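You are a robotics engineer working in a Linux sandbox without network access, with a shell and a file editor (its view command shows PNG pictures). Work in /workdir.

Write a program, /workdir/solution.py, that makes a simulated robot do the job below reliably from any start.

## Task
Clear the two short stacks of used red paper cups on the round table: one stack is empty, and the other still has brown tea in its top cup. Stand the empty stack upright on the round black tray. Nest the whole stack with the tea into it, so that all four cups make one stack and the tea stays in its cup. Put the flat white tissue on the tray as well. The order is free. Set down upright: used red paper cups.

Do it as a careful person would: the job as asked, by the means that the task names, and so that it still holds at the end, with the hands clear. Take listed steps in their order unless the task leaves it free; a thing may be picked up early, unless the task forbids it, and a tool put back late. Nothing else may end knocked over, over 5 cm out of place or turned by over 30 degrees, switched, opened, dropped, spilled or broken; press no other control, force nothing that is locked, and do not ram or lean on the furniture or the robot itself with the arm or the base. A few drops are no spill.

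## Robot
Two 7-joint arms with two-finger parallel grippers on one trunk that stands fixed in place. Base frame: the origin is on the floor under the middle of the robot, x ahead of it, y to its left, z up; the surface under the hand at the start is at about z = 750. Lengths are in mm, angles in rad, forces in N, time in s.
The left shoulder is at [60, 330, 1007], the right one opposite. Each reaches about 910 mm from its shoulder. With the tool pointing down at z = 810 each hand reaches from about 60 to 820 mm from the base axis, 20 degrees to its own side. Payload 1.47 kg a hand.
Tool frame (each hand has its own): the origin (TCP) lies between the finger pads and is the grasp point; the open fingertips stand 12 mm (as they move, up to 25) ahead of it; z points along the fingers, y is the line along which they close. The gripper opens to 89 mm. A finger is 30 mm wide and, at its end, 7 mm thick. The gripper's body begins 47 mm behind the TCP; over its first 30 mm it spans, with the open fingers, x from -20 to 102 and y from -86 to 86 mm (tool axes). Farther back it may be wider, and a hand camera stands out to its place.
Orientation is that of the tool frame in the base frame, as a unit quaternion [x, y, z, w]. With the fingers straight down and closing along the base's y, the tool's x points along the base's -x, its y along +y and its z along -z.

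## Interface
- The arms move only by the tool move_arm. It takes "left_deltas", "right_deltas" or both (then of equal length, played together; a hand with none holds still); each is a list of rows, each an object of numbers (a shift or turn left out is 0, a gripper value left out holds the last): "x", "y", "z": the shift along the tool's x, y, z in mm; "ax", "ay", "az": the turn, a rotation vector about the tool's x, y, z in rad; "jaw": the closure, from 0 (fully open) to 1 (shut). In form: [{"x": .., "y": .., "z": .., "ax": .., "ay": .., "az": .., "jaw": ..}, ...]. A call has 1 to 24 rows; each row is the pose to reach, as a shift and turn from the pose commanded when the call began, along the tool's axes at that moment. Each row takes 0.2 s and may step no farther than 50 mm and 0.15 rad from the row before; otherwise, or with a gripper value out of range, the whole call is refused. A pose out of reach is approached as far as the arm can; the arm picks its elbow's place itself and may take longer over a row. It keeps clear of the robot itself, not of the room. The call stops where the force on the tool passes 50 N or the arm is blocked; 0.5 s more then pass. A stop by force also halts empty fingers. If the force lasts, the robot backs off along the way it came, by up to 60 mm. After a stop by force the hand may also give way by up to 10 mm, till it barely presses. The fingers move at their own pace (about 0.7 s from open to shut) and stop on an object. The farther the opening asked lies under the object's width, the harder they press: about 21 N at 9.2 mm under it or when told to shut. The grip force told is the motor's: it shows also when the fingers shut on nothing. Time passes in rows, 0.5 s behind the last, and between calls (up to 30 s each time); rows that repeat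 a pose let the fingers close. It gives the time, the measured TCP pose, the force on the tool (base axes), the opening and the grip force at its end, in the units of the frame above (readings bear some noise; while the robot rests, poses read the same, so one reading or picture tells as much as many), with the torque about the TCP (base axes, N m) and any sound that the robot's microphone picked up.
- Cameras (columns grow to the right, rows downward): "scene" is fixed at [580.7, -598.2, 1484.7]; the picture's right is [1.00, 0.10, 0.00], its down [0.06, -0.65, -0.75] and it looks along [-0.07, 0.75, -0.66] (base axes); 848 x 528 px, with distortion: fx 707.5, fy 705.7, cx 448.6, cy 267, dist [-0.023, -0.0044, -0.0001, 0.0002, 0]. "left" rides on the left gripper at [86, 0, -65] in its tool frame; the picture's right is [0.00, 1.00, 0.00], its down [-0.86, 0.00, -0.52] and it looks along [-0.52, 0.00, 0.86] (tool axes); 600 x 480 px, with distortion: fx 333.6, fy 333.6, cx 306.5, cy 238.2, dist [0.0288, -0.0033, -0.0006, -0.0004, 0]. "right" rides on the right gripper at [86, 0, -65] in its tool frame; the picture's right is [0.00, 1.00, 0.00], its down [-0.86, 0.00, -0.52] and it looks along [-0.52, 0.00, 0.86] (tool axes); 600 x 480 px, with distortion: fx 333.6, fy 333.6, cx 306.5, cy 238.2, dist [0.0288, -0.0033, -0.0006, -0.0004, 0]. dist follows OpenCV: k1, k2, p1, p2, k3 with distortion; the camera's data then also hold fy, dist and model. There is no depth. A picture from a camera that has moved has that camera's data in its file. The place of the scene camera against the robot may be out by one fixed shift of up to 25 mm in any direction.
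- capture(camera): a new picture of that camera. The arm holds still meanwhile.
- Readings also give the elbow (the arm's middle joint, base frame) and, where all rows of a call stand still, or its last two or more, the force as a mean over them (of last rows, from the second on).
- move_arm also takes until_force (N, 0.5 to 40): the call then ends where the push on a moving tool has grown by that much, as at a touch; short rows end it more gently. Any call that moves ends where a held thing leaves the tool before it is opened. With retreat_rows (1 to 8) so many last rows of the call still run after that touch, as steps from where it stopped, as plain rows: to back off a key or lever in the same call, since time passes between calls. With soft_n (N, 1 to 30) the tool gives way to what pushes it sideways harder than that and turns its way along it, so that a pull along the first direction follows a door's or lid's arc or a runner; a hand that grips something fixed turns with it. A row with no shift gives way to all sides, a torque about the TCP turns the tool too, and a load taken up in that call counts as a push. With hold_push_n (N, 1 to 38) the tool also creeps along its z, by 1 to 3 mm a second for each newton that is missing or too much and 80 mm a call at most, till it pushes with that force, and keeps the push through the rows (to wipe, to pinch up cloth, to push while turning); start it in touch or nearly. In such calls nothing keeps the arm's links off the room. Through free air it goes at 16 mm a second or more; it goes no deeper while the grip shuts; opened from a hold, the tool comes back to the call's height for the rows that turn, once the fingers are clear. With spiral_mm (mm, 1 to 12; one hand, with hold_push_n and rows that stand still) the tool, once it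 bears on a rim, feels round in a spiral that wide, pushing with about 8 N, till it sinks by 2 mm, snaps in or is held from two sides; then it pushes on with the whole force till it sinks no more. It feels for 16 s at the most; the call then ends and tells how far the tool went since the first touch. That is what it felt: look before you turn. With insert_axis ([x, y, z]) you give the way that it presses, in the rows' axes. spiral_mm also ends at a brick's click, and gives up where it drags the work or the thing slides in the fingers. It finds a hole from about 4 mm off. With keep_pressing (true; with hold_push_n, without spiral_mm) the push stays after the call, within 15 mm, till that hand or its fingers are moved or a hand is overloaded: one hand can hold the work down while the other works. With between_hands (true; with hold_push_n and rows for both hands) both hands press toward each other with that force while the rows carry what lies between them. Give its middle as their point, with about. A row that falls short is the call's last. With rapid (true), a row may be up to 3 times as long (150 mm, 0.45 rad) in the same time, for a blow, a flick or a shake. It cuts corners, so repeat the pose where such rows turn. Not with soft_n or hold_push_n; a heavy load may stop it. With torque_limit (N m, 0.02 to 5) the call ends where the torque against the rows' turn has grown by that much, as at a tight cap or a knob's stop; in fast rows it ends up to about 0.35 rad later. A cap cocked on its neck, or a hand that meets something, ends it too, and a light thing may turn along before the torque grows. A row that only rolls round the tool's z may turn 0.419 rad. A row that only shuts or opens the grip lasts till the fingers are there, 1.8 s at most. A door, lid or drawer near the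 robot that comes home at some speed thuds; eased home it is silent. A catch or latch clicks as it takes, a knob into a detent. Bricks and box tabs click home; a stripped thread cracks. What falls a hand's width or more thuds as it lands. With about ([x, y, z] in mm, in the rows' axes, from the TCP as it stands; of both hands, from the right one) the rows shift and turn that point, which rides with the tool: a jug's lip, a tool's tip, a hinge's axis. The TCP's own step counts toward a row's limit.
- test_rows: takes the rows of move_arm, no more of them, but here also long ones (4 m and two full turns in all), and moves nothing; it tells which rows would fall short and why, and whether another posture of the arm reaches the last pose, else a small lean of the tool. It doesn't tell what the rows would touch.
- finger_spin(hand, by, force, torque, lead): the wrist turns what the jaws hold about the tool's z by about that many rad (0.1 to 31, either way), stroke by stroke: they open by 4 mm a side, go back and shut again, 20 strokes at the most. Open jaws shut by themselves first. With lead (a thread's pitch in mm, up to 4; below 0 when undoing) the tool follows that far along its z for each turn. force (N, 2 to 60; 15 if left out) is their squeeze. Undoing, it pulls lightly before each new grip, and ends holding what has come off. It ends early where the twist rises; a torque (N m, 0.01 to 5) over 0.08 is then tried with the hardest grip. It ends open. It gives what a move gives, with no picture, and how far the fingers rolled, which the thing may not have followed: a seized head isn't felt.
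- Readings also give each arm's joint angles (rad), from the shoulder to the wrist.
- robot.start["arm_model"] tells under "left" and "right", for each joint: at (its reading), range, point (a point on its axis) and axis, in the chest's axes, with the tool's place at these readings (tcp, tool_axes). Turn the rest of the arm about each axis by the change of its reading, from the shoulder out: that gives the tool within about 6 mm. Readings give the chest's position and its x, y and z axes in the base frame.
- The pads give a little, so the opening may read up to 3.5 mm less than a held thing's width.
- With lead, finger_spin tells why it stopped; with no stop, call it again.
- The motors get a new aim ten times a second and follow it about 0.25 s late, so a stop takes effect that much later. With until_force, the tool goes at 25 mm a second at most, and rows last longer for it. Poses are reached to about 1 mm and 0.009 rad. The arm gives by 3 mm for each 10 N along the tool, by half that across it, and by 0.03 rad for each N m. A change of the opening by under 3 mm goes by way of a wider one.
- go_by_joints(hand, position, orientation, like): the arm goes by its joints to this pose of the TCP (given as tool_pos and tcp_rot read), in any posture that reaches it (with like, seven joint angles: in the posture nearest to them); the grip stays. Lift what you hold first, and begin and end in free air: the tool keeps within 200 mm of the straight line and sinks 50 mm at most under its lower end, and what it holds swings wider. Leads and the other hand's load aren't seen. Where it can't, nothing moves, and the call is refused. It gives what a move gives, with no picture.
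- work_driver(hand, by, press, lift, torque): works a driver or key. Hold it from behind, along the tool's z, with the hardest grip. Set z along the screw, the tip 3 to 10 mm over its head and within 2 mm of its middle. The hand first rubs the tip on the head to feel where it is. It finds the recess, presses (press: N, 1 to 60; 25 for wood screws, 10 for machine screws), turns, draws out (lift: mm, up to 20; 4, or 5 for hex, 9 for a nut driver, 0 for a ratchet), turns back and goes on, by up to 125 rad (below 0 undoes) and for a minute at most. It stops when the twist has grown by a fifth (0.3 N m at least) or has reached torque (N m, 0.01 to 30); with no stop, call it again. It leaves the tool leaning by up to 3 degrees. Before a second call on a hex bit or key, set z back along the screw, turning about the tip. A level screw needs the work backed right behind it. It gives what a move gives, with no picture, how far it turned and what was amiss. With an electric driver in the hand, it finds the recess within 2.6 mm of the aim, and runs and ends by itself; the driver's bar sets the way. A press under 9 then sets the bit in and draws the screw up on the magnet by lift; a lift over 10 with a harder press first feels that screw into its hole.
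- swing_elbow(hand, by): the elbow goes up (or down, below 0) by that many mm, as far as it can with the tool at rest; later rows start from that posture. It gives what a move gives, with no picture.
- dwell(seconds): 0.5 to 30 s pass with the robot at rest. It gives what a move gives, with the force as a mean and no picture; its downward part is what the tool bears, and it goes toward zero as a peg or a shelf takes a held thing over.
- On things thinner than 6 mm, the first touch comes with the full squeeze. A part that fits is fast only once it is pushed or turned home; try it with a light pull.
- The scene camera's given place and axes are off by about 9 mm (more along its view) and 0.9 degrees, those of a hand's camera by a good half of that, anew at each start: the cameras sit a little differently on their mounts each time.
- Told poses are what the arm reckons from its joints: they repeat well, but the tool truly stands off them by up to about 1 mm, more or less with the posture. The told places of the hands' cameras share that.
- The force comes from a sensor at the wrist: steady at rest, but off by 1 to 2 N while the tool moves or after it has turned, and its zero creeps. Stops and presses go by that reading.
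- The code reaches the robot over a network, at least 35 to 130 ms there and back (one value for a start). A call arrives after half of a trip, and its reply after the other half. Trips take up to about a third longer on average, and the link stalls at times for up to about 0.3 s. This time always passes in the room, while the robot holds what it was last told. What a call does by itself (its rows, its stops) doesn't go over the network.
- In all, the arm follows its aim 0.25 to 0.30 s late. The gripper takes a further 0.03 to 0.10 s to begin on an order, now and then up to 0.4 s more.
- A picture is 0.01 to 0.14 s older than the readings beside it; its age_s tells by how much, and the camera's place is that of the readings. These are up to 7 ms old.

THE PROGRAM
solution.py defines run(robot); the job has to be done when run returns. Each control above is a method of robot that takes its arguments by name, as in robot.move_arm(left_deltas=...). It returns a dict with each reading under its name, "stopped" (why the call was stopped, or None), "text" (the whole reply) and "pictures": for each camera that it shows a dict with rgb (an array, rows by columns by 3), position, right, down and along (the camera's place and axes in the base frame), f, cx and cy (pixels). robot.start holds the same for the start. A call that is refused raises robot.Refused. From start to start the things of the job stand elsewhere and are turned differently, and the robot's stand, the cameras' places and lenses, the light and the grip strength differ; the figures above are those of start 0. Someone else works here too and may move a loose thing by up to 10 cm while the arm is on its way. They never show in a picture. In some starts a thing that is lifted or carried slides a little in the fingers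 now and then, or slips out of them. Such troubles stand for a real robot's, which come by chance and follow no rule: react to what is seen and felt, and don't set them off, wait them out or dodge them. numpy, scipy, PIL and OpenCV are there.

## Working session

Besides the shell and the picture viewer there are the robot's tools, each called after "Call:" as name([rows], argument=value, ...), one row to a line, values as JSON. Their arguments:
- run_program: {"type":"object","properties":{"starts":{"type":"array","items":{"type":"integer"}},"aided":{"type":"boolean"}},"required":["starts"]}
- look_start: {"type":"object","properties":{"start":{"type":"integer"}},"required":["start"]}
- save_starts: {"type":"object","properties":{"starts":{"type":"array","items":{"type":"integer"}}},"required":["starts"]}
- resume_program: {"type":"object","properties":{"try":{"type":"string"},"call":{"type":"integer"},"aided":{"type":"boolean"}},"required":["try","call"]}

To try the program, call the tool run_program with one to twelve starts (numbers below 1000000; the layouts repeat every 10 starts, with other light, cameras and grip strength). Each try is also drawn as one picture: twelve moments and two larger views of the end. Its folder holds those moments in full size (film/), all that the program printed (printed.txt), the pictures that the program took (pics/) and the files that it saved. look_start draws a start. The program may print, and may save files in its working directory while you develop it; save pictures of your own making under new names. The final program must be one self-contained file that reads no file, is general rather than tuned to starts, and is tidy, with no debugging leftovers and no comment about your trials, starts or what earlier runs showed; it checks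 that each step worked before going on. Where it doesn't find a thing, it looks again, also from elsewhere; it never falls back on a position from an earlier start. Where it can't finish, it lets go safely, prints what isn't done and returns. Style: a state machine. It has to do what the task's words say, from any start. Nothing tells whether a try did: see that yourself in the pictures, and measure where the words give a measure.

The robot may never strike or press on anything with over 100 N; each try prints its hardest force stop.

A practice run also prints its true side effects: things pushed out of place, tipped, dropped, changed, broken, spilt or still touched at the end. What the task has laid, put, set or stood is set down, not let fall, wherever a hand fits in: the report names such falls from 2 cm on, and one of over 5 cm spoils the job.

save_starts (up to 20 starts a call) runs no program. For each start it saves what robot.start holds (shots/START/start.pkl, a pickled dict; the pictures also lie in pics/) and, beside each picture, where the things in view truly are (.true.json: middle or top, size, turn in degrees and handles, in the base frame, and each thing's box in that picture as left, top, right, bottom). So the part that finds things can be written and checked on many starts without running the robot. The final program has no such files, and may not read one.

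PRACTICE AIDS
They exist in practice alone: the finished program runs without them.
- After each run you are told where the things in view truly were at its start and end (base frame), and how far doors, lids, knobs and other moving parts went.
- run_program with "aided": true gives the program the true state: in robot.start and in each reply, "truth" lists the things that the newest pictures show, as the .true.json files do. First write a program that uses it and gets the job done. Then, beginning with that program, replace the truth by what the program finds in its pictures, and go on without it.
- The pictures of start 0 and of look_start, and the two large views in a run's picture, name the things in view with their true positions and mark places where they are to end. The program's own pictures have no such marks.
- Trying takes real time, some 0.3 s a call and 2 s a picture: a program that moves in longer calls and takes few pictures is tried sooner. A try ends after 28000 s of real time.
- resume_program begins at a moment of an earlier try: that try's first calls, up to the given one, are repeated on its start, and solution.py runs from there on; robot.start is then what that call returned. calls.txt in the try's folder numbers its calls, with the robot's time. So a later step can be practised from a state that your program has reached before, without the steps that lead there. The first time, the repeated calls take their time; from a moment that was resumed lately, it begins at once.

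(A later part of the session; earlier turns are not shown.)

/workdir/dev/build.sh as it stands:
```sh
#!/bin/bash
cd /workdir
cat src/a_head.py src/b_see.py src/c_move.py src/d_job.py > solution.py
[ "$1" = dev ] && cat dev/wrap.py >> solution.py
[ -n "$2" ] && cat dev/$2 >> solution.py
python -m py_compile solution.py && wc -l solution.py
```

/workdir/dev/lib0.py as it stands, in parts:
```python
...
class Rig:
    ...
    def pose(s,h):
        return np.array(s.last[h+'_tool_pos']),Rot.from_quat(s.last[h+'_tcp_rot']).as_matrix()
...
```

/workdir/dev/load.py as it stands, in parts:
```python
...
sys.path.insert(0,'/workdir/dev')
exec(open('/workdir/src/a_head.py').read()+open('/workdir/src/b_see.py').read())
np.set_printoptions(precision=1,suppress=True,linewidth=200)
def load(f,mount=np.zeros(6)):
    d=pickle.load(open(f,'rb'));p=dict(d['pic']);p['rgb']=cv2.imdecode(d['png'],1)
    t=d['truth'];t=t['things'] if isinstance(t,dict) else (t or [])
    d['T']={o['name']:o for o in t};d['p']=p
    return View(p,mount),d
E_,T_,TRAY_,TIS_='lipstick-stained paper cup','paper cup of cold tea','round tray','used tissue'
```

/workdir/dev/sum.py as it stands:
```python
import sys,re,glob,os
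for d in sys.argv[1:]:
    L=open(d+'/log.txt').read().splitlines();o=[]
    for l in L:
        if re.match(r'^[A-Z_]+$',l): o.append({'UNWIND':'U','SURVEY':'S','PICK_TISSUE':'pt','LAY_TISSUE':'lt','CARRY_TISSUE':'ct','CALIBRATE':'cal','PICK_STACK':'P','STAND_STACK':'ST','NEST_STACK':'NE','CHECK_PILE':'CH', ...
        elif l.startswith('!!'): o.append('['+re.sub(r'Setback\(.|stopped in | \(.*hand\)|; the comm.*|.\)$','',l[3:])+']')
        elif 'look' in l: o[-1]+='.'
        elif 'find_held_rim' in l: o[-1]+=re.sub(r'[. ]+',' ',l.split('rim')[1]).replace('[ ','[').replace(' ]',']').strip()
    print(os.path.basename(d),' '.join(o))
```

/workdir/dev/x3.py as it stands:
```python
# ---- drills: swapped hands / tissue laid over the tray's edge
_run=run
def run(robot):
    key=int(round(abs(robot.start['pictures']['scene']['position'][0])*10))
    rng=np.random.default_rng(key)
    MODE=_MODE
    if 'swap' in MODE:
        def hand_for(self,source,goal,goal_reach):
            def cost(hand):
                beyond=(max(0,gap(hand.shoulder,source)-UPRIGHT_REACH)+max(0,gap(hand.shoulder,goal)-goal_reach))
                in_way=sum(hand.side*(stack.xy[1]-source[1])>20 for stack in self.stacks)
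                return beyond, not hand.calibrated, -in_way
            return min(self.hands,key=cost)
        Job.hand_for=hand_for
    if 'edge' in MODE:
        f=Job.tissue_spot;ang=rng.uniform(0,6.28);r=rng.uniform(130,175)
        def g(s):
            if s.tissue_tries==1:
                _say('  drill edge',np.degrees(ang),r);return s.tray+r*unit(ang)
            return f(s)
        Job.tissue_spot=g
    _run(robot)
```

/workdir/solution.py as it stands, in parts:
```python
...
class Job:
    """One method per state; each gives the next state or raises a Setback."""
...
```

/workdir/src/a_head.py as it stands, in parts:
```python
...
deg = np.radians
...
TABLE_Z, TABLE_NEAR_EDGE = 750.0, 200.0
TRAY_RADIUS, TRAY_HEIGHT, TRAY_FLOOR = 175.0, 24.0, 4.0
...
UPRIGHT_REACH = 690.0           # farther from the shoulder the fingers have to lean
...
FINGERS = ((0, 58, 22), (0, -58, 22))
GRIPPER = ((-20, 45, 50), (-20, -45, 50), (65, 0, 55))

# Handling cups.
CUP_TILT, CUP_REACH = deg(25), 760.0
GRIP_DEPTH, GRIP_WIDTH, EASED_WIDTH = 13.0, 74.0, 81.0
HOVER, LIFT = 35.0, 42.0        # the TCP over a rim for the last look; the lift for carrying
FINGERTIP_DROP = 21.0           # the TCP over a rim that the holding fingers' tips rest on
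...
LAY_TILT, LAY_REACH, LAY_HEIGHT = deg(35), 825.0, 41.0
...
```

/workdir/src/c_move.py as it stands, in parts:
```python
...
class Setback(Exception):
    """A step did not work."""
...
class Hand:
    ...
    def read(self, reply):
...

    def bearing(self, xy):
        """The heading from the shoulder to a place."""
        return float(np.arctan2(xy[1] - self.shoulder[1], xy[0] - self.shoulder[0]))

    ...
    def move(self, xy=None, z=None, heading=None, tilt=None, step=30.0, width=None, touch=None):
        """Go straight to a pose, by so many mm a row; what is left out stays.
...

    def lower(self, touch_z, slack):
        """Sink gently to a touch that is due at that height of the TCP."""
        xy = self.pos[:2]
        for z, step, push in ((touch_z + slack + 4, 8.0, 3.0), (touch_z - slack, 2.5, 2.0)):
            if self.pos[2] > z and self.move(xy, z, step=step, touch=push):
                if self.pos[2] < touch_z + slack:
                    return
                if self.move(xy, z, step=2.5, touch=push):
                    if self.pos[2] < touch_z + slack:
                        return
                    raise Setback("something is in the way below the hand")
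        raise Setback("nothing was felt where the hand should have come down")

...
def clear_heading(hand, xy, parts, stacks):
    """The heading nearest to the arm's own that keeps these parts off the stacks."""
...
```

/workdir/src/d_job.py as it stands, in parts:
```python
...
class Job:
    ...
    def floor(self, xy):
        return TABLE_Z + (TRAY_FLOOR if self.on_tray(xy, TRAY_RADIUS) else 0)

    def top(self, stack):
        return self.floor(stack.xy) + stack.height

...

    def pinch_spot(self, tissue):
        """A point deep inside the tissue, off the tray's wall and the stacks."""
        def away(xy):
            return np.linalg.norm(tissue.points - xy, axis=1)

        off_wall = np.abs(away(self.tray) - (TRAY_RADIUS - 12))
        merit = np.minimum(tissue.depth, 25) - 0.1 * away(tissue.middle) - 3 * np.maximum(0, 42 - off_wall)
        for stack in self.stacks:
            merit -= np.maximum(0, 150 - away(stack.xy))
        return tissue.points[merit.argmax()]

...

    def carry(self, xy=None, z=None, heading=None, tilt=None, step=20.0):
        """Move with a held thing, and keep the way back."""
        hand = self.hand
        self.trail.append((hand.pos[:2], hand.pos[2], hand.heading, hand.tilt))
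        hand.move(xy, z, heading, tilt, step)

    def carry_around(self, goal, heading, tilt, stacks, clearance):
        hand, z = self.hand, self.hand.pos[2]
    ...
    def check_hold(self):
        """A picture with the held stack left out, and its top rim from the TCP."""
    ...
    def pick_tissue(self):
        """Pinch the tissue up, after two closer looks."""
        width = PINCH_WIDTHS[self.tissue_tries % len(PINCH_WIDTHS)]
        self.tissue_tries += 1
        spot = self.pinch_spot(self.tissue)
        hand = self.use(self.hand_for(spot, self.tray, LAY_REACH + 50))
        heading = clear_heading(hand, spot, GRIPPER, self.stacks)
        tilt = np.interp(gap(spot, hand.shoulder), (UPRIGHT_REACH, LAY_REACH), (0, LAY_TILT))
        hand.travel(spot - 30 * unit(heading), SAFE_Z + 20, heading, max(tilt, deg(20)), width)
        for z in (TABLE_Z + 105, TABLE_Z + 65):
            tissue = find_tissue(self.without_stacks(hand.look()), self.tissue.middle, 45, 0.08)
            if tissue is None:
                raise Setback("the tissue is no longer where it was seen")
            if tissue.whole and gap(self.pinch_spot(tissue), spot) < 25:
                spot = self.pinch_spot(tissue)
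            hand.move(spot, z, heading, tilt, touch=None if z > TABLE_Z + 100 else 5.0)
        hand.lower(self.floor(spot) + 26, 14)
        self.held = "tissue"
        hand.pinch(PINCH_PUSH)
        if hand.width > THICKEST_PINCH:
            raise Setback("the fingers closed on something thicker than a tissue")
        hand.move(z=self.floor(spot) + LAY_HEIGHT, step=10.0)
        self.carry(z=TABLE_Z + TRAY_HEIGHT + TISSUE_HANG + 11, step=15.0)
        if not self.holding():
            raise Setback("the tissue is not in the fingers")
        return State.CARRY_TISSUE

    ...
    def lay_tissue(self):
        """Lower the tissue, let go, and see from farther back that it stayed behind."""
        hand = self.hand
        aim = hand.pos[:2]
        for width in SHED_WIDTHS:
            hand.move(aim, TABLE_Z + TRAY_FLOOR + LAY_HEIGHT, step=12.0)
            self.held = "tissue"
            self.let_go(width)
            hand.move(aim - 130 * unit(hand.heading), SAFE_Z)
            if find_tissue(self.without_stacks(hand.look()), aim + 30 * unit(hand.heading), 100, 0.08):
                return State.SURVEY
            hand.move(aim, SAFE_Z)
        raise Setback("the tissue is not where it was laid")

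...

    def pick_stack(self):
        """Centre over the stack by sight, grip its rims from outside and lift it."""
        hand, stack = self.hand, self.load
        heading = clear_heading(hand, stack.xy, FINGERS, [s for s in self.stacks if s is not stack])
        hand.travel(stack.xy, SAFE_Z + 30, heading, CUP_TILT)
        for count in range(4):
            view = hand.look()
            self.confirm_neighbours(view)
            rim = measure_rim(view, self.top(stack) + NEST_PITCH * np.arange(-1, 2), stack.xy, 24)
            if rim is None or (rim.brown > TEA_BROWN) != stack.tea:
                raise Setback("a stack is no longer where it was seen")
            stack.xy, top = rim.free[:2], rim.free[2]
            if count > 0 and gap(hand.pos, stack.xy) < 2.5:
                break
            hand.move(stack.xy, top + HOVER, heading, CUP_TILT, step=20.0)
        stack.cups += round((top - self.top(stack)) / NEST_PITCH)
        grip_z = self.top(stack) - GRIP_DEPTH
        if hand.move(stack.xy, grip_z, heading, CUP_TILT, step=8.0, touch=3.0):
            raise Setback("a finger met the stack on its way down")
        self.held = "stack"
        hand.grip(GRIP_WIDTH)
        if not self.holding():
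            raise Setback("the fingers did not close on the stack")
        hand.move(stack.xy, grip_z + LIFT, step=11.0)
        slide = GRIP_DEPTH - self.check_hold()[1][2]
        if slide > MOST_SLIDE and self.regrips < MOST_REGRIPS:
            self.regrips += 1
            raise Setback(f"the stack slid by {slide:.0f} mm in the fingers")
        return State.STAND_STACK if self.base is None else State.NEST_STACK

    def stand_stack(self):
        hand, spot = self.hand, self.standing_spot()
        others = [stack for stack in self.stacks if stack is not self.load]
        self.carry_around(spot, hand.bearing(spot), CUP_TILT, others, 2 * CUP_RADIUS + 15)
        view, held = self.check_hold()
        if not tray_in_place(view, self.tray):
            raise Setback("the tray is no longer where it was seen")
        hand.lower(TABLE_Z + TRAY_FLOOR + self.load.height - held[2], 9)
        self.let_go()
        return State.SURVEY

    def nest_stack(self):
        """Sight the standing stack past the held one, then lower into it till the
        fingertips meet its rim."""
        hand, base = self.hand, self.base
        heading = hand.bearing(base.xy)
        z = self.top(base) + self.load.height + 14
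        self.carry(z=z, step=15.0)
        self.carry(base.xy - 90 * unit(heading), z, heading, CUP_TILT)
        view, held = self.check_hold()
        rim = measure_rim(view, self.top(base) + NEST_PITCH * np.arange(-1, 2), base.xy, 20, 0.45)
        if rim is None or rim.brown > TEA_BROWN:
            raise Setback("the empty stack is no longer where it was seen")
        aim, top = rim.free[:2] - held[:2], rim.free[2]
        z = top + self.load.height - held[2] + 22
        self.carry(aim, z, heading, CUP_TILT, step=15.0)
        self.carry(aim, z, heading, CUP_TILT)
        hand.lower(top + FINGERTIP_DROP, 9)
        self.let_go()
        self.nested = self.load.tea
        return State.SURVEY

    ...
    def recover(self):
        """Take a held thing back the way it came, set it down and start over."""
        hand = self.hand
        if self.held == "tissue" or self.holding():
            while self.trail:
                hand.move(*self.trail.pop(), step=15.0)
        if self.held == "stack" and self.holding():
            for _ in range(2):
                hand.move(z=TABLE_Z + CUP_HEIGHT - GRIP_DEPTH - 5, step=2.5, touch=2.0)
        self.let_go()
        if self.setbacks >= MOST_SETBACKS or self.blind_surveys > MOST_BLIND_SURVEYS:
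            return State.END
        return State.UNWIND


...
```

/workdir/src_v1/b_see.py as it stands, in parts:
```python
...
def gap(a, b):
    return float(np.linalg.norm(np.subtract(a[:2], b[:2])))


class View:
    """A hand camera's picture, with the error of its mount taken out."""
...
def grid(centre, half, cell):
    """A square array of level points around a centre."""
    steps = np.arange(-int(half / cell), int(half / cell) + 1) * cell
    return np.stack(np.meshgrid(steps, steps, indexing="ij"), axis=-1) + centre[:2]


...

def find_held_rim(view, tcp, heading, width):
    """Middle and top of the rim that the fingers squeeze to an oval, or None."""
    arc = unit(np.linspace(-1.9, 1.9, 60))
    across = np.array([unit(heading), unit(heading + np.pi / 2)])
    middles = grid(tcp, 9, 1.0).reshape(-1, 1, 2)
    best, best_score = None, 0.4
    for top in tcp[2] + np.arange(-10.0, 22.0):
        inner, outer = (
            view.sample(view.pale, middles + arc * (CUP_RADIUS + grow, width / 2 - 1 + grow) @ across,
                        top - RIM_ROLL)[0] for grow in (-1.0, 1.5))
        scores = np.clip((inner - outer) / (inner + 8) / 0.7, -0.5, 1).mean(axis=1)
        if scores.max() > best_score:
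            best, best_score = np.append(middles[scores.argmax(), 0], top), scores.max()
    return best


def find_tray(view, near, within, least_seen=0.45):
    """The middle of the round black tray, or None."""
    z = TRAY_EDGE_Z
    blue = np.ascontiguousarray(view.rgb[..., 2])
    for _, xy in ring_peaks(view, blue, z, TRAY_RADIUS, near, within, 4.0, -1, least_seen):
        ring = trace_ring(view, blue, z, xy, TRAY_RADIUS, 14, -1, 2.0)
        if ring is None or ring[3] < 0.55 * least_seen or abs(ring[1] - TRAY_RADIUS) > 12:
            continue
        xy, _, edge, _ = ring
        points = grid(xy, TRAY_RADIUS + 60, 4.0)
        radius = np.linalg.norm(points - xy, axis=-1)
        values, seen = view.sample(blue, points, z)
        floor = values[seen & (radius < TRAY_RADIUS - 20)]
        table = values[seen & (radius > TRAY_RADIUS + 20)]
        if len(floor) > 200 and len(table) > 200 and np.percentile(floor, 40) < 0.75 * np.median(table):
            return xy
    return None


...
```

View /workdir/pics/s.png

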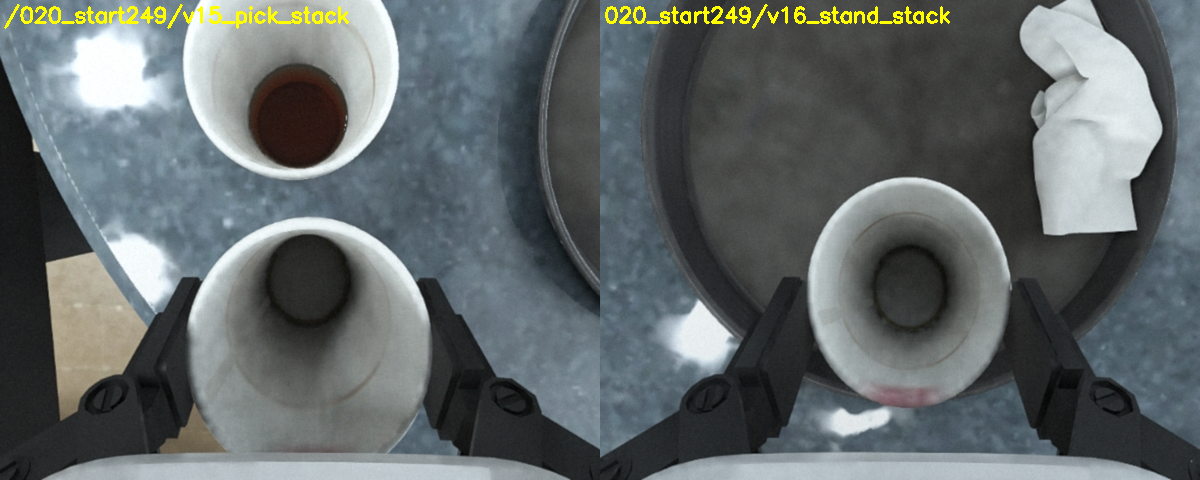

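```bash
cd /workdir && python - <<'E'
def sub(path,a,b):
    s=open(path).read(); assert s.count(a)==1,(path,a,s.count(a)); open(path,'w').write(s.replace(a,b))
H,S,M,J=('src/a_head.py','src/b_see.py','src/c_move.py','src/d_job.py')
sub(H,'''GRIPPER = ((-20, 45, 50), (-20, -45, 50), (65, 0, 55))
''','''GRIPPER = ((-20, 45, 50), (-20, -45, 50), (65, 0, 55))
LEANING_GRIPPER = GRIPPER + ((-65, 35, 55), (-65, -35, 55))
''')
sub(H,'''GRIP_DEPTH, GRIP_WIDTH, EASED_WIDTH = 13.0, 74.0, 81.0
HOVER, LIFT = 35.0, 42.0 ''','''GRIP_WIDTH, EASED_WIDTH = 74.0, 81.0
STAND_GRIP, NEST_GRIP = 23.0, 13.0  # the TCP under the top rim of a held stack
HOVER, LIFT = 35.0, 45.0 ''')
sub(S,'''    middles = grid(tcp, 9, 1.0).reshape(-1, 1, 2)
''','''    middles = grid(tcp, 15, 1.0).reshape(-1, 1, 2)
''')
sub(S,'np.arange(-10.0, 22.0)','np.arange(-16.0, STAND_GRIP + 7)')
sub(J,'''    def pinch_spot(self, tissue):''','''    def grip_depth(self):
        """Deep to stand a stack; shallow to nest it, as the other rim stops the fingertips."""
        return STAND_GRIP if self.base is None else NEST_GRIP

    def pinch_spot(self, tissue):''')
sub(J,'''    def carry(self, xy=None, z=None, heading=None, tilt=None, step=20.0):
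        """Move with a held thing, and keep the way back."""
        hand = self.hand
        self.trail.append((hand.pos[:2], hand.pos[2], hand.heading, hand.tilt))
        hand.move(xy, z, heading, tilt, step)
''','''    def carry(self, xy=None, z=None, heading=None, tilt=None, step=20.0):
        """Move with a held thing, and keep the way back."""
        if not self.trail:
            self.trail.append(self.hand.pose())
        self.hand.move(xy, z, heading, tilt, step)
        self.trail.append(self.hand.pose())
''')
sub(M,'''    def bearing(self, xy):''','''    def pose(self):
        return self.pos[:2], self.pos[2], self.heading, self.tilt

    def bearing(self, xy):''')
sub(J,'''        heading = clear_heading(hand, spot, GRIPPER, self.stacks)
        tilt = np.interp(gap(spot, hand.shoulder), (UPRIGHT_REACH, LAY_REACH), (0, LAY_TILT))
''','''        tilt = np.interp(gap(spot, hand.shoulder), (UPRIGHT_REACH, LAY_REACH), (0, LAY_TILT))
        heading = clear_heading(hand, spot, LEANING_GRIPPER if tilt > deg(10) else GRIPPER, self.stacks)
''')
sub(J,'''            heading = clear_heading(hand, spot, GRIPPER, self.stacks)
            aim =''','''            heading = clear_heading(hand, spot, LEANING_GRIPPER, self.stacks)
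            aim =''')
sub(J,'''            hand.move(aim, TABLE_Z + TRAY_FLOOR + LAY_HEIGHT, step=12.0)
''','''            if hand.move(aim, TABLE_Z + TRAY_FLOOR + LAY_HEIGHT, step=12.0, touch=5.0):
                raise Setback("something is in the way below the hand")
''')
sub(J,'grip_z = self.top(stack) - GRIP_DEPTH','grip_z = self.top(stack) - self.grip_depth()')
sub(J,'slide = GRIP_DEPTH - self.check_hold()[1][2]','slide = self.grip_depth() - self.check_hold()[1][2]')
sub(J,'''        hand.lower(TABLE_Z + TRAY_FLOOR + self.load.height - held[2], 9)
''','''        slide = max(0, STAND_GRIP - held[2])
        hand.lower(TABLE_Z + TRAY_FLOOR + self.load.height - held[2], 7 + slide)
''')
sub(J,'CUP_HEIGHT - GRIP_DEPTH - 5','CUP_HEIGHT - STAND_GRIP - 5')
E
grep -n GRIP_DEPTH src/*; dev/build.sh; cat dev/load.py; cat > dev/t7.py <<'E'
import sys,glob,time,re
sys.path.insert(0,'/workdir')
from solution import *
import pickle
np.set_printoptions(precision=1,suppress=True,linewidth=200)
src=open('/workdir/src/b_see.py').read()
f=src[src.index('def find_held_rim'):src.index('def find_tray')].replace('return best','return best,best_score')
exec(f)
res=[]
for p in sorted(sum([glob.glob('/workdir/runs/%s*/v*_%s.pkl'%(r,s)) for r in sys.argv[1:] for s in ('pick_stack','stand_stack','nest_stack')],[])):
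    d=pickle.load(open(p,'rb'))
    if d['width']>85: continue
    pic=dict(d['pic']);pic['rgb']=cv2.imdecode(d['png'],1)
    v=View(pic,d['mount']);t=time.time()
    b,s=find_held_rim(v,d['pose'][0],d['heading'],d['width'])
    dt=time.time()-t
    tr=d['truth'];tr=tr['things'] if isinstance(tr,dict) else tr
    c=[np.array(o['centre']) for o in tr if o['name'] in('paper cup of cold tea','lipstick-stained paper cup') and gap(o['centre'],d['pose'][0])<25]
    true=max(c,key=lambda c:c[2])+(0,0,54)-d['pose'][0] if c else None
    res.append((s,p[14:],None if b is None else b-d['pose'][0],true))
print(len(res),'time',dt)
for r in sorted(res,key=lambda r:r[0])[:6]: print('%.2f'%r[0],*r[1:])
e=[(np.abs(r[2]-r[3]).max(),r) for r in res if r[2] is not None and r[3] is not None]
print('errors');[print('%.1f %.2f'%(a,r[0]),*r[1:]) for a,r in sorted(e,key=lambda t:-t[0])[:8]]
E
python dev/t7.py 010 011 012 020
```

```text
957 solution.py
import sys,glob,pickle,time,json
sys.path.insert(0,'/workdir/dev')
exec(open('/workdir/src/a_head.py').read()+open('/workdir/src/b_see.py').read())
np.set_printoptions(precision=1,suppress=True,linewidth=200)
def load(f,mount=np.zeros(6)):
    d=pickle.load(open(f,'rb'));p=dict(d['pic']);p['rgb']=cv2.imdecode(d['png'],1)
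    t=d['truth'];t=t['things'] if isinstance(t,dict) else (t or [])
    d['T']={o['name']:o for o in t};d['p']=p
    return View(p,mount),d
E_,T_,TRAY_,TIS_='lipstick-stained paper cup','paper cup of cold tea','round tray','used tissue'
140 time 0.27954983711242676
0.74 010_start1/v24_pick_stack.pkl [ 0.  1. 10.] [ 0.7  0.9 10.7]
0.77 011_start27/v20_pick_stack.pkl [ 2.  1. 11.] [ 0.7  1.1 10.8]
0.78 020_start208/v31_pick_stack.pkl [ 1.  1. 11.] [ 0.1  1.1 11.3]
0.78 012_start48/v19_stand_stack.pkl [ 2.  1. 12.] [ 0.5  0.2 11.7]
0.81 010_start1/v18_pick_stack.pkl [ 0.  2. 11.] [-0.6  1.8 11.5]
0.82 011_start33/v20_pick_stack.pkl [ 0.  0. 11.] [-1.3  0.3 11.2]
errors
8.4 0.95 020_start249/v16_stand_stack.pkl [ 11.   7. -10.] [  2.6   1.5 -10.2]
3.2 0.95 012_start43/v29_stand_stack.pkl [1. 1. 9.] [ 0.1  0.4 12.2]
2.9 0.89 012_start43/v37_pick_stack.pkl [0. 0. 6.] [-0.7  0.5  8.9]
2.6 0.89 012_start43/v43_pick_stack.pkl [1. 1. 6.] [0.6 0.5 8.6]
2.5 0.88 012_start43/v28_pick_stack.pkl [0. 0. 8.] [-0.5  0.  10.5]
2.3 0.87 011_start22/v19_pick_stack.pkl [ 0. -1. 13.] [-0.2  1.3 12.7]
2.3 0.90 010_start8/v21_nest_stack.pkl [ 3. -1. 10.] [ 0.7 -0.3 10.8]
2.1 0.94 020_start201/v28_nest_stack.pkl [ 2.  0. 11.] [-0.1 -0.1 10.9]
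```

```bash
cd /workdir && python - <<'E'
s=open('dev/x3.py').read()
s=s.replace("    _run(robot)\n","""    if 'late' in MODE:
        ns=Job.next_step
        def next_step(s):
            if len(s.stacks)>1:
                keep=s.tissue_tries;s.tissue_tries=99;r=ns(s);s.tissue_tries=keep;return r
            return ns(s)
        Job.next_step=next_step
    _run(robot)
""")
open('dev/x3.py','w').write(s)
E
dev/build.sh dev x3.py; echo "_MODE='swap'" >> solution.py
```

```text
1033 solution.py
```

Call:
run_program(starts=[249,208,7,20,204], aided=true)

```text
start 249: the program ran to its end; ended at 176 s after 99 calls; force stops 0; side effects: none; picture: runs/021_start249/film.png
truly, at the start (base frame, mm): used paper cup middle [420.0, -46.0, 804.0], turned 15.0 degrees; round tray middle [742.0, 54.0, 762.0], turned 175.0 degrees; used paper cup middle [413.0, 52.0, 804.0], turned 120.0 degrees; cup a top [420.0, -46.0, 764.0], turned -90.0 degrees; used tissue middle [365.0, 246.0, 750.0], its own corners [[270.0, 341.0, 750.0], [270.0, 151.0, 750.0], [460.0, 151.0, 750.0], [460.0, 341.0, 750.0]], 100% lying open; lipstick-stained paper cup middle [420.0, -46.0, 811.0], turned -90.0 degrees; paper cup of cold tea middle [413.0, 52.0, 811.0], turned -90.0 degrees
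truly, at the end (base frame, mm): used paper cup middle [670.0, 84.0, 808.0], turned 70.0 degrees; round tray middle [742.0, 54.0, 762.0], turned 175.0 degrees; used paper cup middle [670.0, 84.0, 822.0], turned 135.0 degrees; cup a top [670.0, 84.0, 768.0], turned -36.0 degrees; used tissue middle [784.0, 43.0, 767.0], its own corners [[813.0, 83.0, 754.0], [770.0, 36.0, 760.0], [803.0, -16.0, 760.0], [842.0, 114.0, 755.0]], 35% lying open
PICK_STACK: stopped in row 4 (left hand): the held thing left the tool; the commanded pose is now the measured one
Done.

start 208: the program ran to its end; ended at 154 s after 82 calls; force stops 0; side effects: none; picture: runs/021_start208/film.png
truly, at the start (base frame, mm): used paper cup middle [470.0, 4.0, 804.0], turned 15.0 degrees; round tray middle [762.0, -100.0, 762.0], turned -165.0 degrees; used paper cup middle [463.0, 102.0, 804.0], turned 120.0 degrees; cup a top [470.0, 4.0, 764.0], turned -90.0 degrees; used tissue middle [415.0, 296.0, 750.0], its own corners [[320.0, 391.0, 750.0], [320.0, 201.0, 750.0], [510.0, 201.0, 750.0], [510.0, 391.0, 750.0]], 100% lying open; paper cup of cold tea middle [463.0, 102.0, 811.0], turned -90.0 degrees; lipstick-stained paper cup middle [470.0, 4.0, 811.0], turned -90.0 degrees
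truly, at the end (base frame, mm): used paper cup middle [665.0, -101.0, 808.0], turned 93.0 degrees; round tray middle [762.0, -100.0, 762.0], turned -165.0 degrees; used paper cup middle [665.0, -101.0, 822.0], turned 152.0 degrees; cup a top [665.0, -101.0, 768.0], turned -12.0 degrees; used tissue middle [788.0, -102.0, 766.0], its own corners [[723.0, -14.0, 755.0], [758.0, -126.0, 758.0], [857.0, -196.0, 755.0], [834.0, -29.0, 754.0]], 54% lying open
Done.

start 7: the program ran to its end; ended at 166 s after 98 calls; force stops 0; side effects: none; picture: runs/021_start7/film.png
truly, at the start (base frame, mm): used paper cup middle [420.0, -46.0, 804.0], turned 15.0 degrees; round tray middle [714.0, 111.0, 762.0], turned -70.0 degrees; used paper cup middle [413.0, 52.0, 804.0], turned 120.0 degrees; cup a top [420.0, -46.0, 764.0], turned -90.0 degrees; used tissue middle [365.0, 246.0, 750.0], its own corners [[270.0, 341.0, 750.0], [270.0, 151.0, 750.0], [460.0, 151.0, 750.0], [460.0, 341.0, 750.0]], 100% lying open; lipstick-stained paper cup middle [420.0, -46.0, 811.0], turned -90.0 degrees; paper cup of cold tea middle [413.0, 52.0, 811.0], turned -90.0 degrees
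truly, at the end (base frame, mm): used paper cup middle [646.0, 138.0, 808.0], turned 74.0 degrees; round tray middle [714.0, 111.0, 762.0], turned -70.0 degrees; used paper cup middle [646.0, 139.0, 822.0], turned 138.0 degrees; cup a top [646.0, 139.0, 768.0], turned -30.0 degrees; used tissue middle [778.0, 97.0, 771.0], its own corners [[807.0, 161.0, 772.0], [765.0, 35.0, 763.0], [768.0, 93.0, 754.0], [826.0, 101.0, 758.0]], 24% lying open
PICK_STACK: stopped in row 4 (left hand): the held thing left the tool; the commanded pose is now the measured one
Done.

start 20: the program ran to its end; ended at 159 s after 84 calls; force stops 0; side effects: none; picture: runs/021_start20/film.png
truly, at the start (base frame, mm): used paper cup middle [420.0, -46.0, 804.0], turned 15.0 degrees; round tray middle [753.0, 113.0, 762.0], turned -6.0 degrees; used paper cup middle [413.0, 52.0, 804.0], turned 120.0 degrees; cup a top [420.0, -46.0, 764.0], turned -90.0 degrees; used tissue middle [365.0, 246.0, 750.0], its own corners [[270.0, 341.0, 750.0], [270.0, 151.0, 750.0], [460.0, 151.0, 750.0], [460.0, 341.0, 750.0]], 100% lying open; lipstick-stained paper cup middle [420.0, -46.0, 811.0], turned -90.0 degrees; paper cup of cold tea middle [413.0, 52.0, 811.0], turned -90.0 degrees
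truly, at the end (base frame, mm): used paper cup middle [687.0, 168.0, 808.0], turned 83.0 degrees; round tray middle [753.0, 113.0, 762.0], turned -6.0 degrees; used paper cup middle [687.0, 168.0, 822.0], turned 152.0 degrees; cup a top [687.0, 168.0, 768.0], turned -18.0 degrees; used tissue middle [769.0, 104.0, 765.0], its own corners [[781.0, 128.0, 756.0], [719.0, 124.0, 768.0], [800.0, 5.0, 759.0], [795.0, 119.0, 759.0]], 40% lying open
Done.

start 204: the program ran to its end; ended at 147 s after 83 calls; force stops 0; side effects: cup used1 was dropped, not set down; picture: runs/021_start204/film.png
truly, at the start (base frame, mm): used paper cup middle [420.0, -46.0, 804.0], turned 15.0 degrees; round tray middle [683.0, 32.0, 762.0], turned -175.0 degrees; used paper cup middle [413.0, 52.0, 804.0], turned 120.0 degrees; cup a top [420.0, -46.0, 764.0], turned -90.0 degrees; used tissue middle [365.0, 246.0, 750.0], its own corners [[270.0, 341.0, 750.0], [270.0, 151.0, 750.0], [460.0, 151.0, 750.0], [460.0, 341.0, 750.0]], 100% lying open; paper cup of cold tea middle [413.0, 52.0, 811.0], turned -90.0 degrees; lipstick-stained paper cup middle [420.0, -46.0, 811.0], turned -90.0 degrees
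truly, at the end (base frame, mm): used paper cup middle [618.0, 74.0, 808.0], turned 66.0 degrees; round tray middle [683.0, 32.0, 762.0], turned -175.0 degrees; used paper cup middle [617.0, 74.0, 822.0], turned 135.0 degrees; cup a top [617.0, 74.0, 768.0], turned -39.0 degrees; used tissue middle [730.0, 23.0, 766.0], its own corners [[754.0, 101.0, 754.0], [635.0, 3.0, 755.0], [726.0, -22.0, 767.0], [804.0, 94.0, 754.0]], 48% lying open
NEST_STACK: stopped in row 3 (left hand): the held thing left the tool; the commanded pose is now the measured one
Done.
```

```bash
cd /workdir && python dev/sum.py runs/021_*; awk '/^NEST_STACK/{p=1} p{print; n++} n>18{exit}' runs/021_start204/log.txt | cut -c1-250;  grep -B4 "^NEST_STACK" runs/021_start204/log.txt | cut -c1-200; echo; awk '/^NEST_STACK/{p=1} p{print; n++} n>14{exit}' runs/021_start20/log.txt | cut -c1-250
```

```text
021_start20 U S.. pt.. ct. lt. S.. cal.... P...[0 -2 23] ST.[1 1 23] S.. P...[0 0 12] NE.[1 -1 12] S.. CH.
021_start204 U S.. pt.. ct. lt. S.. cal.... P...[-1 0 22] ST.[0 -1 22] S.. P...[0 -1 12] NE.[0 0 12] [row 3: the held thing left the tool] R U S.. CH.
021_start208 U S.. pt.. ct. lt. S.. cal.... P...[0 -1 21] ST.[0 0 21] S.. P...[0 0 12] NE.[0 0 12] S.. CH.
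021_start249 U S.. pt.. ct. lt. S.. cal.... P...[0 -1 23] ST.[2 -1 22] S.. P.. [row 4: the held thing left the tool] R U S.. P...[0 0 11] NE.[1 0 11] S.. CH.
021_start7 U S.. pt.. ct. lt. S.. cal.... P.. [row 4: the held thing left the tool] R U S.. P...[0 -1 22] ST.[2 -1 23] S.. P...[1 -1 11] NE.[1 0 11] S.. CH.
NEST_STACK
   l 128.9 [411.6  52.2 998. ] [-38.3  25.1] w 74.5 4.4 Fz -1.0    low[619,74,808] tray[683,32,762] low[413,52,948]/1 tis[730,23,766] tea[413,52,956]/1 emp[620,74,815]
   l 130.9 [538.3 110.4 997.7] [-24.6  25.2] w 74.5 4.0 Fz -1.1    low[619,74,808] tray[683,32,762] low[540,111,948]/1 tis[730,23,766] tea[540,111,955]/1 emp[620,74,815]
   look 22
      find_held_rim [ 0.  0. 12.]
      measure_rim [618.2  74.  868.4] s0.62 b1.04
   l 133.2 [618.4  73.6 993.3] [-24.8  24.9] w 74.5 4.2 Fz -0.5    low[619,74,808] tray[683,32,762] low[619,74,944]/1 tis[730,23,766] tea[619,74,951]/1 emp[620,74,815]
   l 134.0 [617.9  73.6 993. ] [-24.8  24.9] w 74.5 3.8 Fz -1.0    low[619,74,808] tray[683,32,762] low[619,74,943]/1 tis[730,23,766] tea[619,74,951]/1 emp[620,74,815]
   l 135.5 [618.   74.3 980.1] [-24.8  25.1] w 74.5 0.0 Fz -0.1 stopped in row 3 (left hand): the held thing left the tool; the commanded pose is now the    low[618,74,808] tray[683,32,762] low[617,74,822] tis[730,23,766] tea[617,74,830] emp[617,74,8
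!! Setback('stopped in row 3 (left hand): the held thing left the tool; the commanded pose is now the measured one')
RECOVER
   l 136.5 [617.7  73.8 979.6] [-24.8  24.9] w 81.3 0.1 Fz 0.0    low[618,74,808] tray[683,32,762] low[617,74,822] tis[730,23,766] tea[617,74,829] emp[617,74,815]
   l 137.7 [617.6  74.  979.7] [-24.8  24.9] w 88.7 0.0 Fz 0.0    low[618,74,808] tray[683,32,762] low[617,74,822] tis[730,23,766] tea[617,74,829] emp[617,74,815]
UNWIND
SURVEY
   l 139.8 [ 400.4  159.9 1119.2] [-19.9  25.2] w 88.7 0.1 Fz -0.1    low[618,74,808] tray[683,32,762] low[617,74,822] tis[730,23,766] tea[617,74,829] emp[617,74,815]
   look 23
      find_tray None
      find_tissue None
   l 124.5 [412.1  50.6 853.7] [-38.1  25.2] w 74.8 9.8 Fz 2.9    low[619,74,808] tray[683,32,762] low[413,51,804]/1 tis[730,23,766] tea[413,51,811]/1 emp[620,74,815]
   l 126.4 [411.9  52.3 895.9] [-38.3  25.1] w 74.5 4.4 Fz -0.9    low[619,74,808] tray[683,32,762] low[413,53,846]/1 tis[730,23,766] tea[413,53,854]/1 emp[620,74,815]
   look 21
      find_held_rim [ 0. -1. 12.]
NEST_STACK

NEST_STACK
   l 130.6 [412.2  51.9 998. ] [-38.2  25.2] w 74.9 4.8 Fz -0.8    low[684,169,808] tray[753,113,762] low[412,52,948]/1 tis[769,104,765] tea[412,51,955]/1 emp[685,169,815]
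   l 133.8 [598.3 190.9 998.5] [-14.4  24.8] w 74.9 4.2 Fz -0.7    low[684,169,808] tray[753,113,762] low[598,191,949] tis[769,104,765] tea[598,191,956] emp[685,169,815]
   look 22
      find_held_rim [ 1. -1. 12.]
      measure_rim [683.8 168.1 868.8] s0.54 b1.05
   l 136.4 [682.8 168.7 994.2] [-14.4  25.1] w 74.9 4.2 Fz -0.4    low[684,169,808] tray[753,113,762] low[683,168,944]/1 tis[769,104,765] tea[683,168,951]/1 emp[685,169,815]
   l 137.2 [682.7 169.2 993.9] [-14.4  25.2] w 74.9 4.3 Fz -0.5    low[684,169,808] tray[753,113,762] low[683,169,944] tis[769,104,765] tea[683,169,951] emp[685,169,815]
   l 141.5 [682.3 169.7 902.2] [-14.3  25.2] w 74.9 4.7 Fz -0.9    low[684,169,808] tray[753,113,762] low[682,169,852]/1 tis[769,104,765] tea[682,169,860]/1 emp[685,169,815]
   l 143.4 [682.6 169.  890.6] [-14.3  25.1] w 74.9 3.9 Fz -0.5 stopped in row 7 (left hand): touch; the c   low[684,169,808] tray[753,113,762] low[682,169,841] tis[769,104,765] tea[682,169,848] emp[684,169,815]
   l 144.7 [682.6 169.1 890.8] [-14.3  25.1] w 81.2 1.2 Fz 0.3    low[687,168,808] tray[753,113,762] low[687,168,822] tis[769,104,765] tea[687,168,830] emp[687,168,815]
   l 145.9 [682.6 169.1 890.8] [-14.3  25.1] w 88.9 0.1 Fz 0.0    low[687,168,808] tray[753,113,762] low[687,168,822] tis[769,104,765] tea[687,168,830] emp[687,168,815]
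   l 147.3 [682.2 169.3 959.8] [-14.3  24.9] w 88.9 0.1 Fz -0.8    low[687,168,808] tray[753,113,762] low[687,168,822] tis[769,104,765] tea[687,168,829] emp[687,168,815]
SURVEY
   l 149.7 [ 399.9  161.6 1119.4] [-20.1  25.2] w 88.9 0.0 Fz -0.3    low[687,168,808] tray[753,113,762] low[687,168,822] tis[769,104,765] tea[687,168,829] emp[687,168,815]
```

```bash
cd /workdir && grep -B2 -A0 "left the tool" runs/0*/log.txt | grep -v '!!' | grep "left the tool" | sed 's/stopped in //; s/; the commanded.*measured one//; s/the commanded pose is now the//' | cut -c1-235; grep -A9 "^STAND_STACK" runs/021_start208/log.txt | cut -c1-200
```

```text
runs/007_start16/log.txt:lift right t 15.6 [419.8, -45.9, 891.1] [89.9 25.2] F [0.0, -0.2, 0.0] T [0.03, 0.0, 0.0] w 74.5 0.0 stop row 2 (right hand): the held thing left the tool; the comma  low[420, -45, 804] rou[718, 67, 762] low[41
runs/007_start2/log.txt:lift right t 13.3 [419.5, -45.9, 863.1] [89.9 25. ] F [0.0, 0.0, 0.7] T [-0.04, 0.0, 0.0] w 76.0 5.4 stop row 2 (right hand): the held thing left the tool; the comma  low[420, -46, 806] rou[735, 112, 762] low[41
runs/007_start2/log.txt:lift right t 50.0 [412.5, 51.9, 932.3] [45.3 24.8] F [-0.1, 0.2, -0.3] T [-0.01, -0.03, -0.01] w 74.5 0.1 stop row 6 (right hand): the held thing left the tool; the comma  low[651, 57, 808] rou[735, 112, 762] lo
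runs/007_start7/log.txt:lift right t 13.6 [420.2, -45.8, 878.7] [90. 25.] F [-0.4, -0.1, 2.7] T [0.0, -0.01, 0.0] w 76.2 4.4 stop row 2 (right hand): the held thing left the tool; the comma  low[421, -43, 804] rou[714, 111, 762] low[41
runs/009_start8/log.txt:   r 159.5 [472.1   3.6 892.3] [78.7 25.5] w 74.0 0.1 Fz -0.2 row 15 (right hand): the held thing left the tool; the commanded pose is now th   low[471,5,804] tray[762,-100,762] low[463,102,804] tis[785,-114,767
runs/009_start8/log.txt:   r 226.3 [554.8 -10.5 892.8] [64.7 25.1] w 74.4 0.2 Fz -0.1 row 6 (right hand): the held thing left the tool;    low[542,-9,804] tray[762,-100,762] low[463,102,804] tis[785,-114,767] emp[543,-9,811] tea[463,10
runs/009_start8/log.txt:   r 253.8 [542.8  -9.8 892.4] [-16.4  25.1] w 73.6 0.1 Fz -0.4 row 4 (right hand): the held thing left the tool;    low[543,-12,804] tray[762,-100,762] low[463,102,804] tis[785,-114,767] emp[543,-12,811] tea[46
runs/010_start5/log.txt:   r 88.5 [474.3 -46.7 892.8] [83.9 24.9] w 73.6 0.0 Fz -0.8 row 2 (right hand): the held thing left the tool;    low[470,-45,804] tray[777,-38,762] low[463,52,804] tis[806,-28,767] emp[470,-45,811] tea[463,52,8
runs/010_start7/log.txt:   r 86.3 [419.6 -46.5 892.4] [88.6 25.2] w 73.9 0.1 Fz -0.1 row 4 (right hand): the held thing left the tool;    low[418,-44,804] tray[714,111,762] low[413,52,804] tis[740,156,766] emp[418,-45,811] tea[413,52,8
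runs/010_start7/log.txt:   r 106.8 [416.5 -45.6 892.1] [88.2 25.1] w 73.9 0.0 Fz -0.1 row 4 (right hand): the held thing left the tool;    low[416,-44,804] tray[714,111,762] low[413,52,804] tis[740,156,766] emp[416,-44,811] tea[413,52,
runs/011_start20/log.txt:   r 134.8 [413.3  53.3 892.4] [47.1 24.9] w 73.8 0.0 Fz 0.8 row 1 (right hand): the held thing left the tool;    low[699,50,808] tray[753,113,762] low[414,55,804] tis[760,166,769] tea[414,55,811] emp[699,50,81
runs/011_start20/log.txt:   r 156.3 [414.4  54.6 927.2] [46.9 25.4] w 73.5 0.1 Fz 0.5 row 4 (right hand): the held thing left the tool;    low[699,50,808] tray[753,113,762] low[413,55,804] tis[760,166,769] tea[413,55,811] emp[699,50,81
runs/020_start208/log.txt:   r 132.5 [469.9   3.2 870.3] [80.  24.5] w 75.9 6.3 Fz 2.0 row 4 (right hand): the held thing left the tool;    low[471,5,804]/1 tray[764,-95,762] low[463,102,804] tis[797,-70,763] emp[471,5,813]/1 tea[463,1
runs/020_start249/log.txt:   r 88.6 [626.4   1.4 891.6] [40.7 25.3] w 73.2 0.2 Fz 0.4 row 5 (right hand): the held thing left the tool;    low[642,17,808] tray[742,54,762] low[413,52,804] tis[820,-35,769] emp[642,17,815] tea[413,52,811
runs/021_start204/log.txt:   l 135.5 [618.   74.3 980.1] [-24.8  25.1] w 74.5 0.0 Fz -0.1 row 3 (left hand): the held thing left the tool;     low[618,74,808] tray[683,32,762] low[617,74,822] tis[730,23,766] tea[617,74,830] emp[617,74,
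runs/021_start249/log.txt:   l 126.5 [411.9  51.6 897. ] [-38.2  25.4] w 73.7 0.0 Fz -0.3 row 4 (left hand): the held thing left the tool;     low[671,83,808] tray[742,54,762] low[414,49,804] tis[784,43,767] tea[414,49,811] emp[671,83,
runs/021_start7/log.txt:   l 90.8 [419.8 -45.1 885.8] [-75.7  24.6] w 74.2 0.6 Fz 0.8 row 4 (left hand): the held thing left the tool;     low[421,-46,805]/1 tray[714,111,762] low[413,52,804] tis[778,97,771] emp[422,-46,811]/1 tea[413,
STAND_STACK
   l 96.9 [ 665.  -100.   885.7] [-35.1  25.3] w 75.3 3.4 Fz -0.2    low[666,-101,846]/1 tray[762,-100,762] low[463,102,804] tis[788,-102,766] emp[666,-101,854]/1 tea[463,102,811]
   look 16
      find_held_rim [ 0.  0. 21.]
   l 99.0 [665.1 -99.8 861. ] [-35.3  25.1] w 75.3 4.0 Fz 0.1    low[666,-101,822]/1 tray[762,-100,762] low[463,102,804] tis[788,-102,766] emp[666,-101,829]/1 tea[463,102,811]
   l 101.0 [ 664.3 -100.5  847.2] [-35.3  25.2] w 75.3 3.6 Fz 0.3 stopped in row 8 (left hand): touch; the c   low[665,-102,808]/1 tray[762,-100,762] low[463,102,804] tis[788,-102,766] emp[665,-102,81
   l 102.2 [ 664.2 -100.5  847.1] [-35.3  25.2] w 81.6 1.1 Fz -0.4    low[665,-101,808] tray[762,-100,762] low[463,102,804] tis[788,-102,766] emp[665,-101,815] tea[463,102,811]
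   l 103.4 [ 664.2 -100.5  847.1] [-35.3  25.2] w 88.8 0.1 Fz 0.0    low[665,-102,808] tray[762,-100,762] low[463,102,804] tis[788,-102,766] emp[665,-102,815] tea[463,102,811]
   l 105.5 [ 664.3 -100.5  960.5] [-35.3  25.1] w 88.8 0.1 Fz -0.1    low[665,-102,808] tray[762,-100,762] low[463,102,804] tis[788,-102,766] emp[665,-102,815] tea[463,102,811]
SURVEY
```

```bash
cd /workdir && python - <<'E'
def sub(path,a,b):
    s=open(path).read(); assert s.count(a)==1,(path,a,s.count(a)); open(path,'w').write(s.replace(a,b))
H,S,M,J=('src/a_head.py','src/b_see.py','src/c_move.py','src/d_job.py')
sub(M,'''    def lower(self, touch_z, slack):
        """Sink gently to a touch that is due at that height of the TCP."""
        xy = self.pos[:2]
''','''    def lower(self, xy, touch_z, slack):
        """Sink gently to a touch that is due at that height of the TCP."""
''')
sub(J,'hand.lower(self.floor(spot) + 26, 14)','hand.lower(spot, self.floor(spot) + 26, 14)')
sub(J,'hand.lower(TABLE_Z + TRAY_FLOOR + self.load.height','hand.lower(spot, TABLE_Z + TRAY_FLOOR + self.load.height')
sub(J,'''        z = top + self.load.height - held[2] + 22
        self.carry(aim, z, heading, CUP_TILT, step=15.0)
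        self.carry(aim, z, heading, CUP_TILT)
        hand.lower(top + FINGERTIP_DROP, 9)
''','''        self.carry(aim, top + self.load.height - held[2] + 22, heading, CUP_TILT)
        hand.lower(aim, top + FINGERTIP_DROP, 9)
''')
E
dev/build.sh dev x3.py; echo "_MODE='late'" >> solution.py
```

```text
1030 solution.py
```

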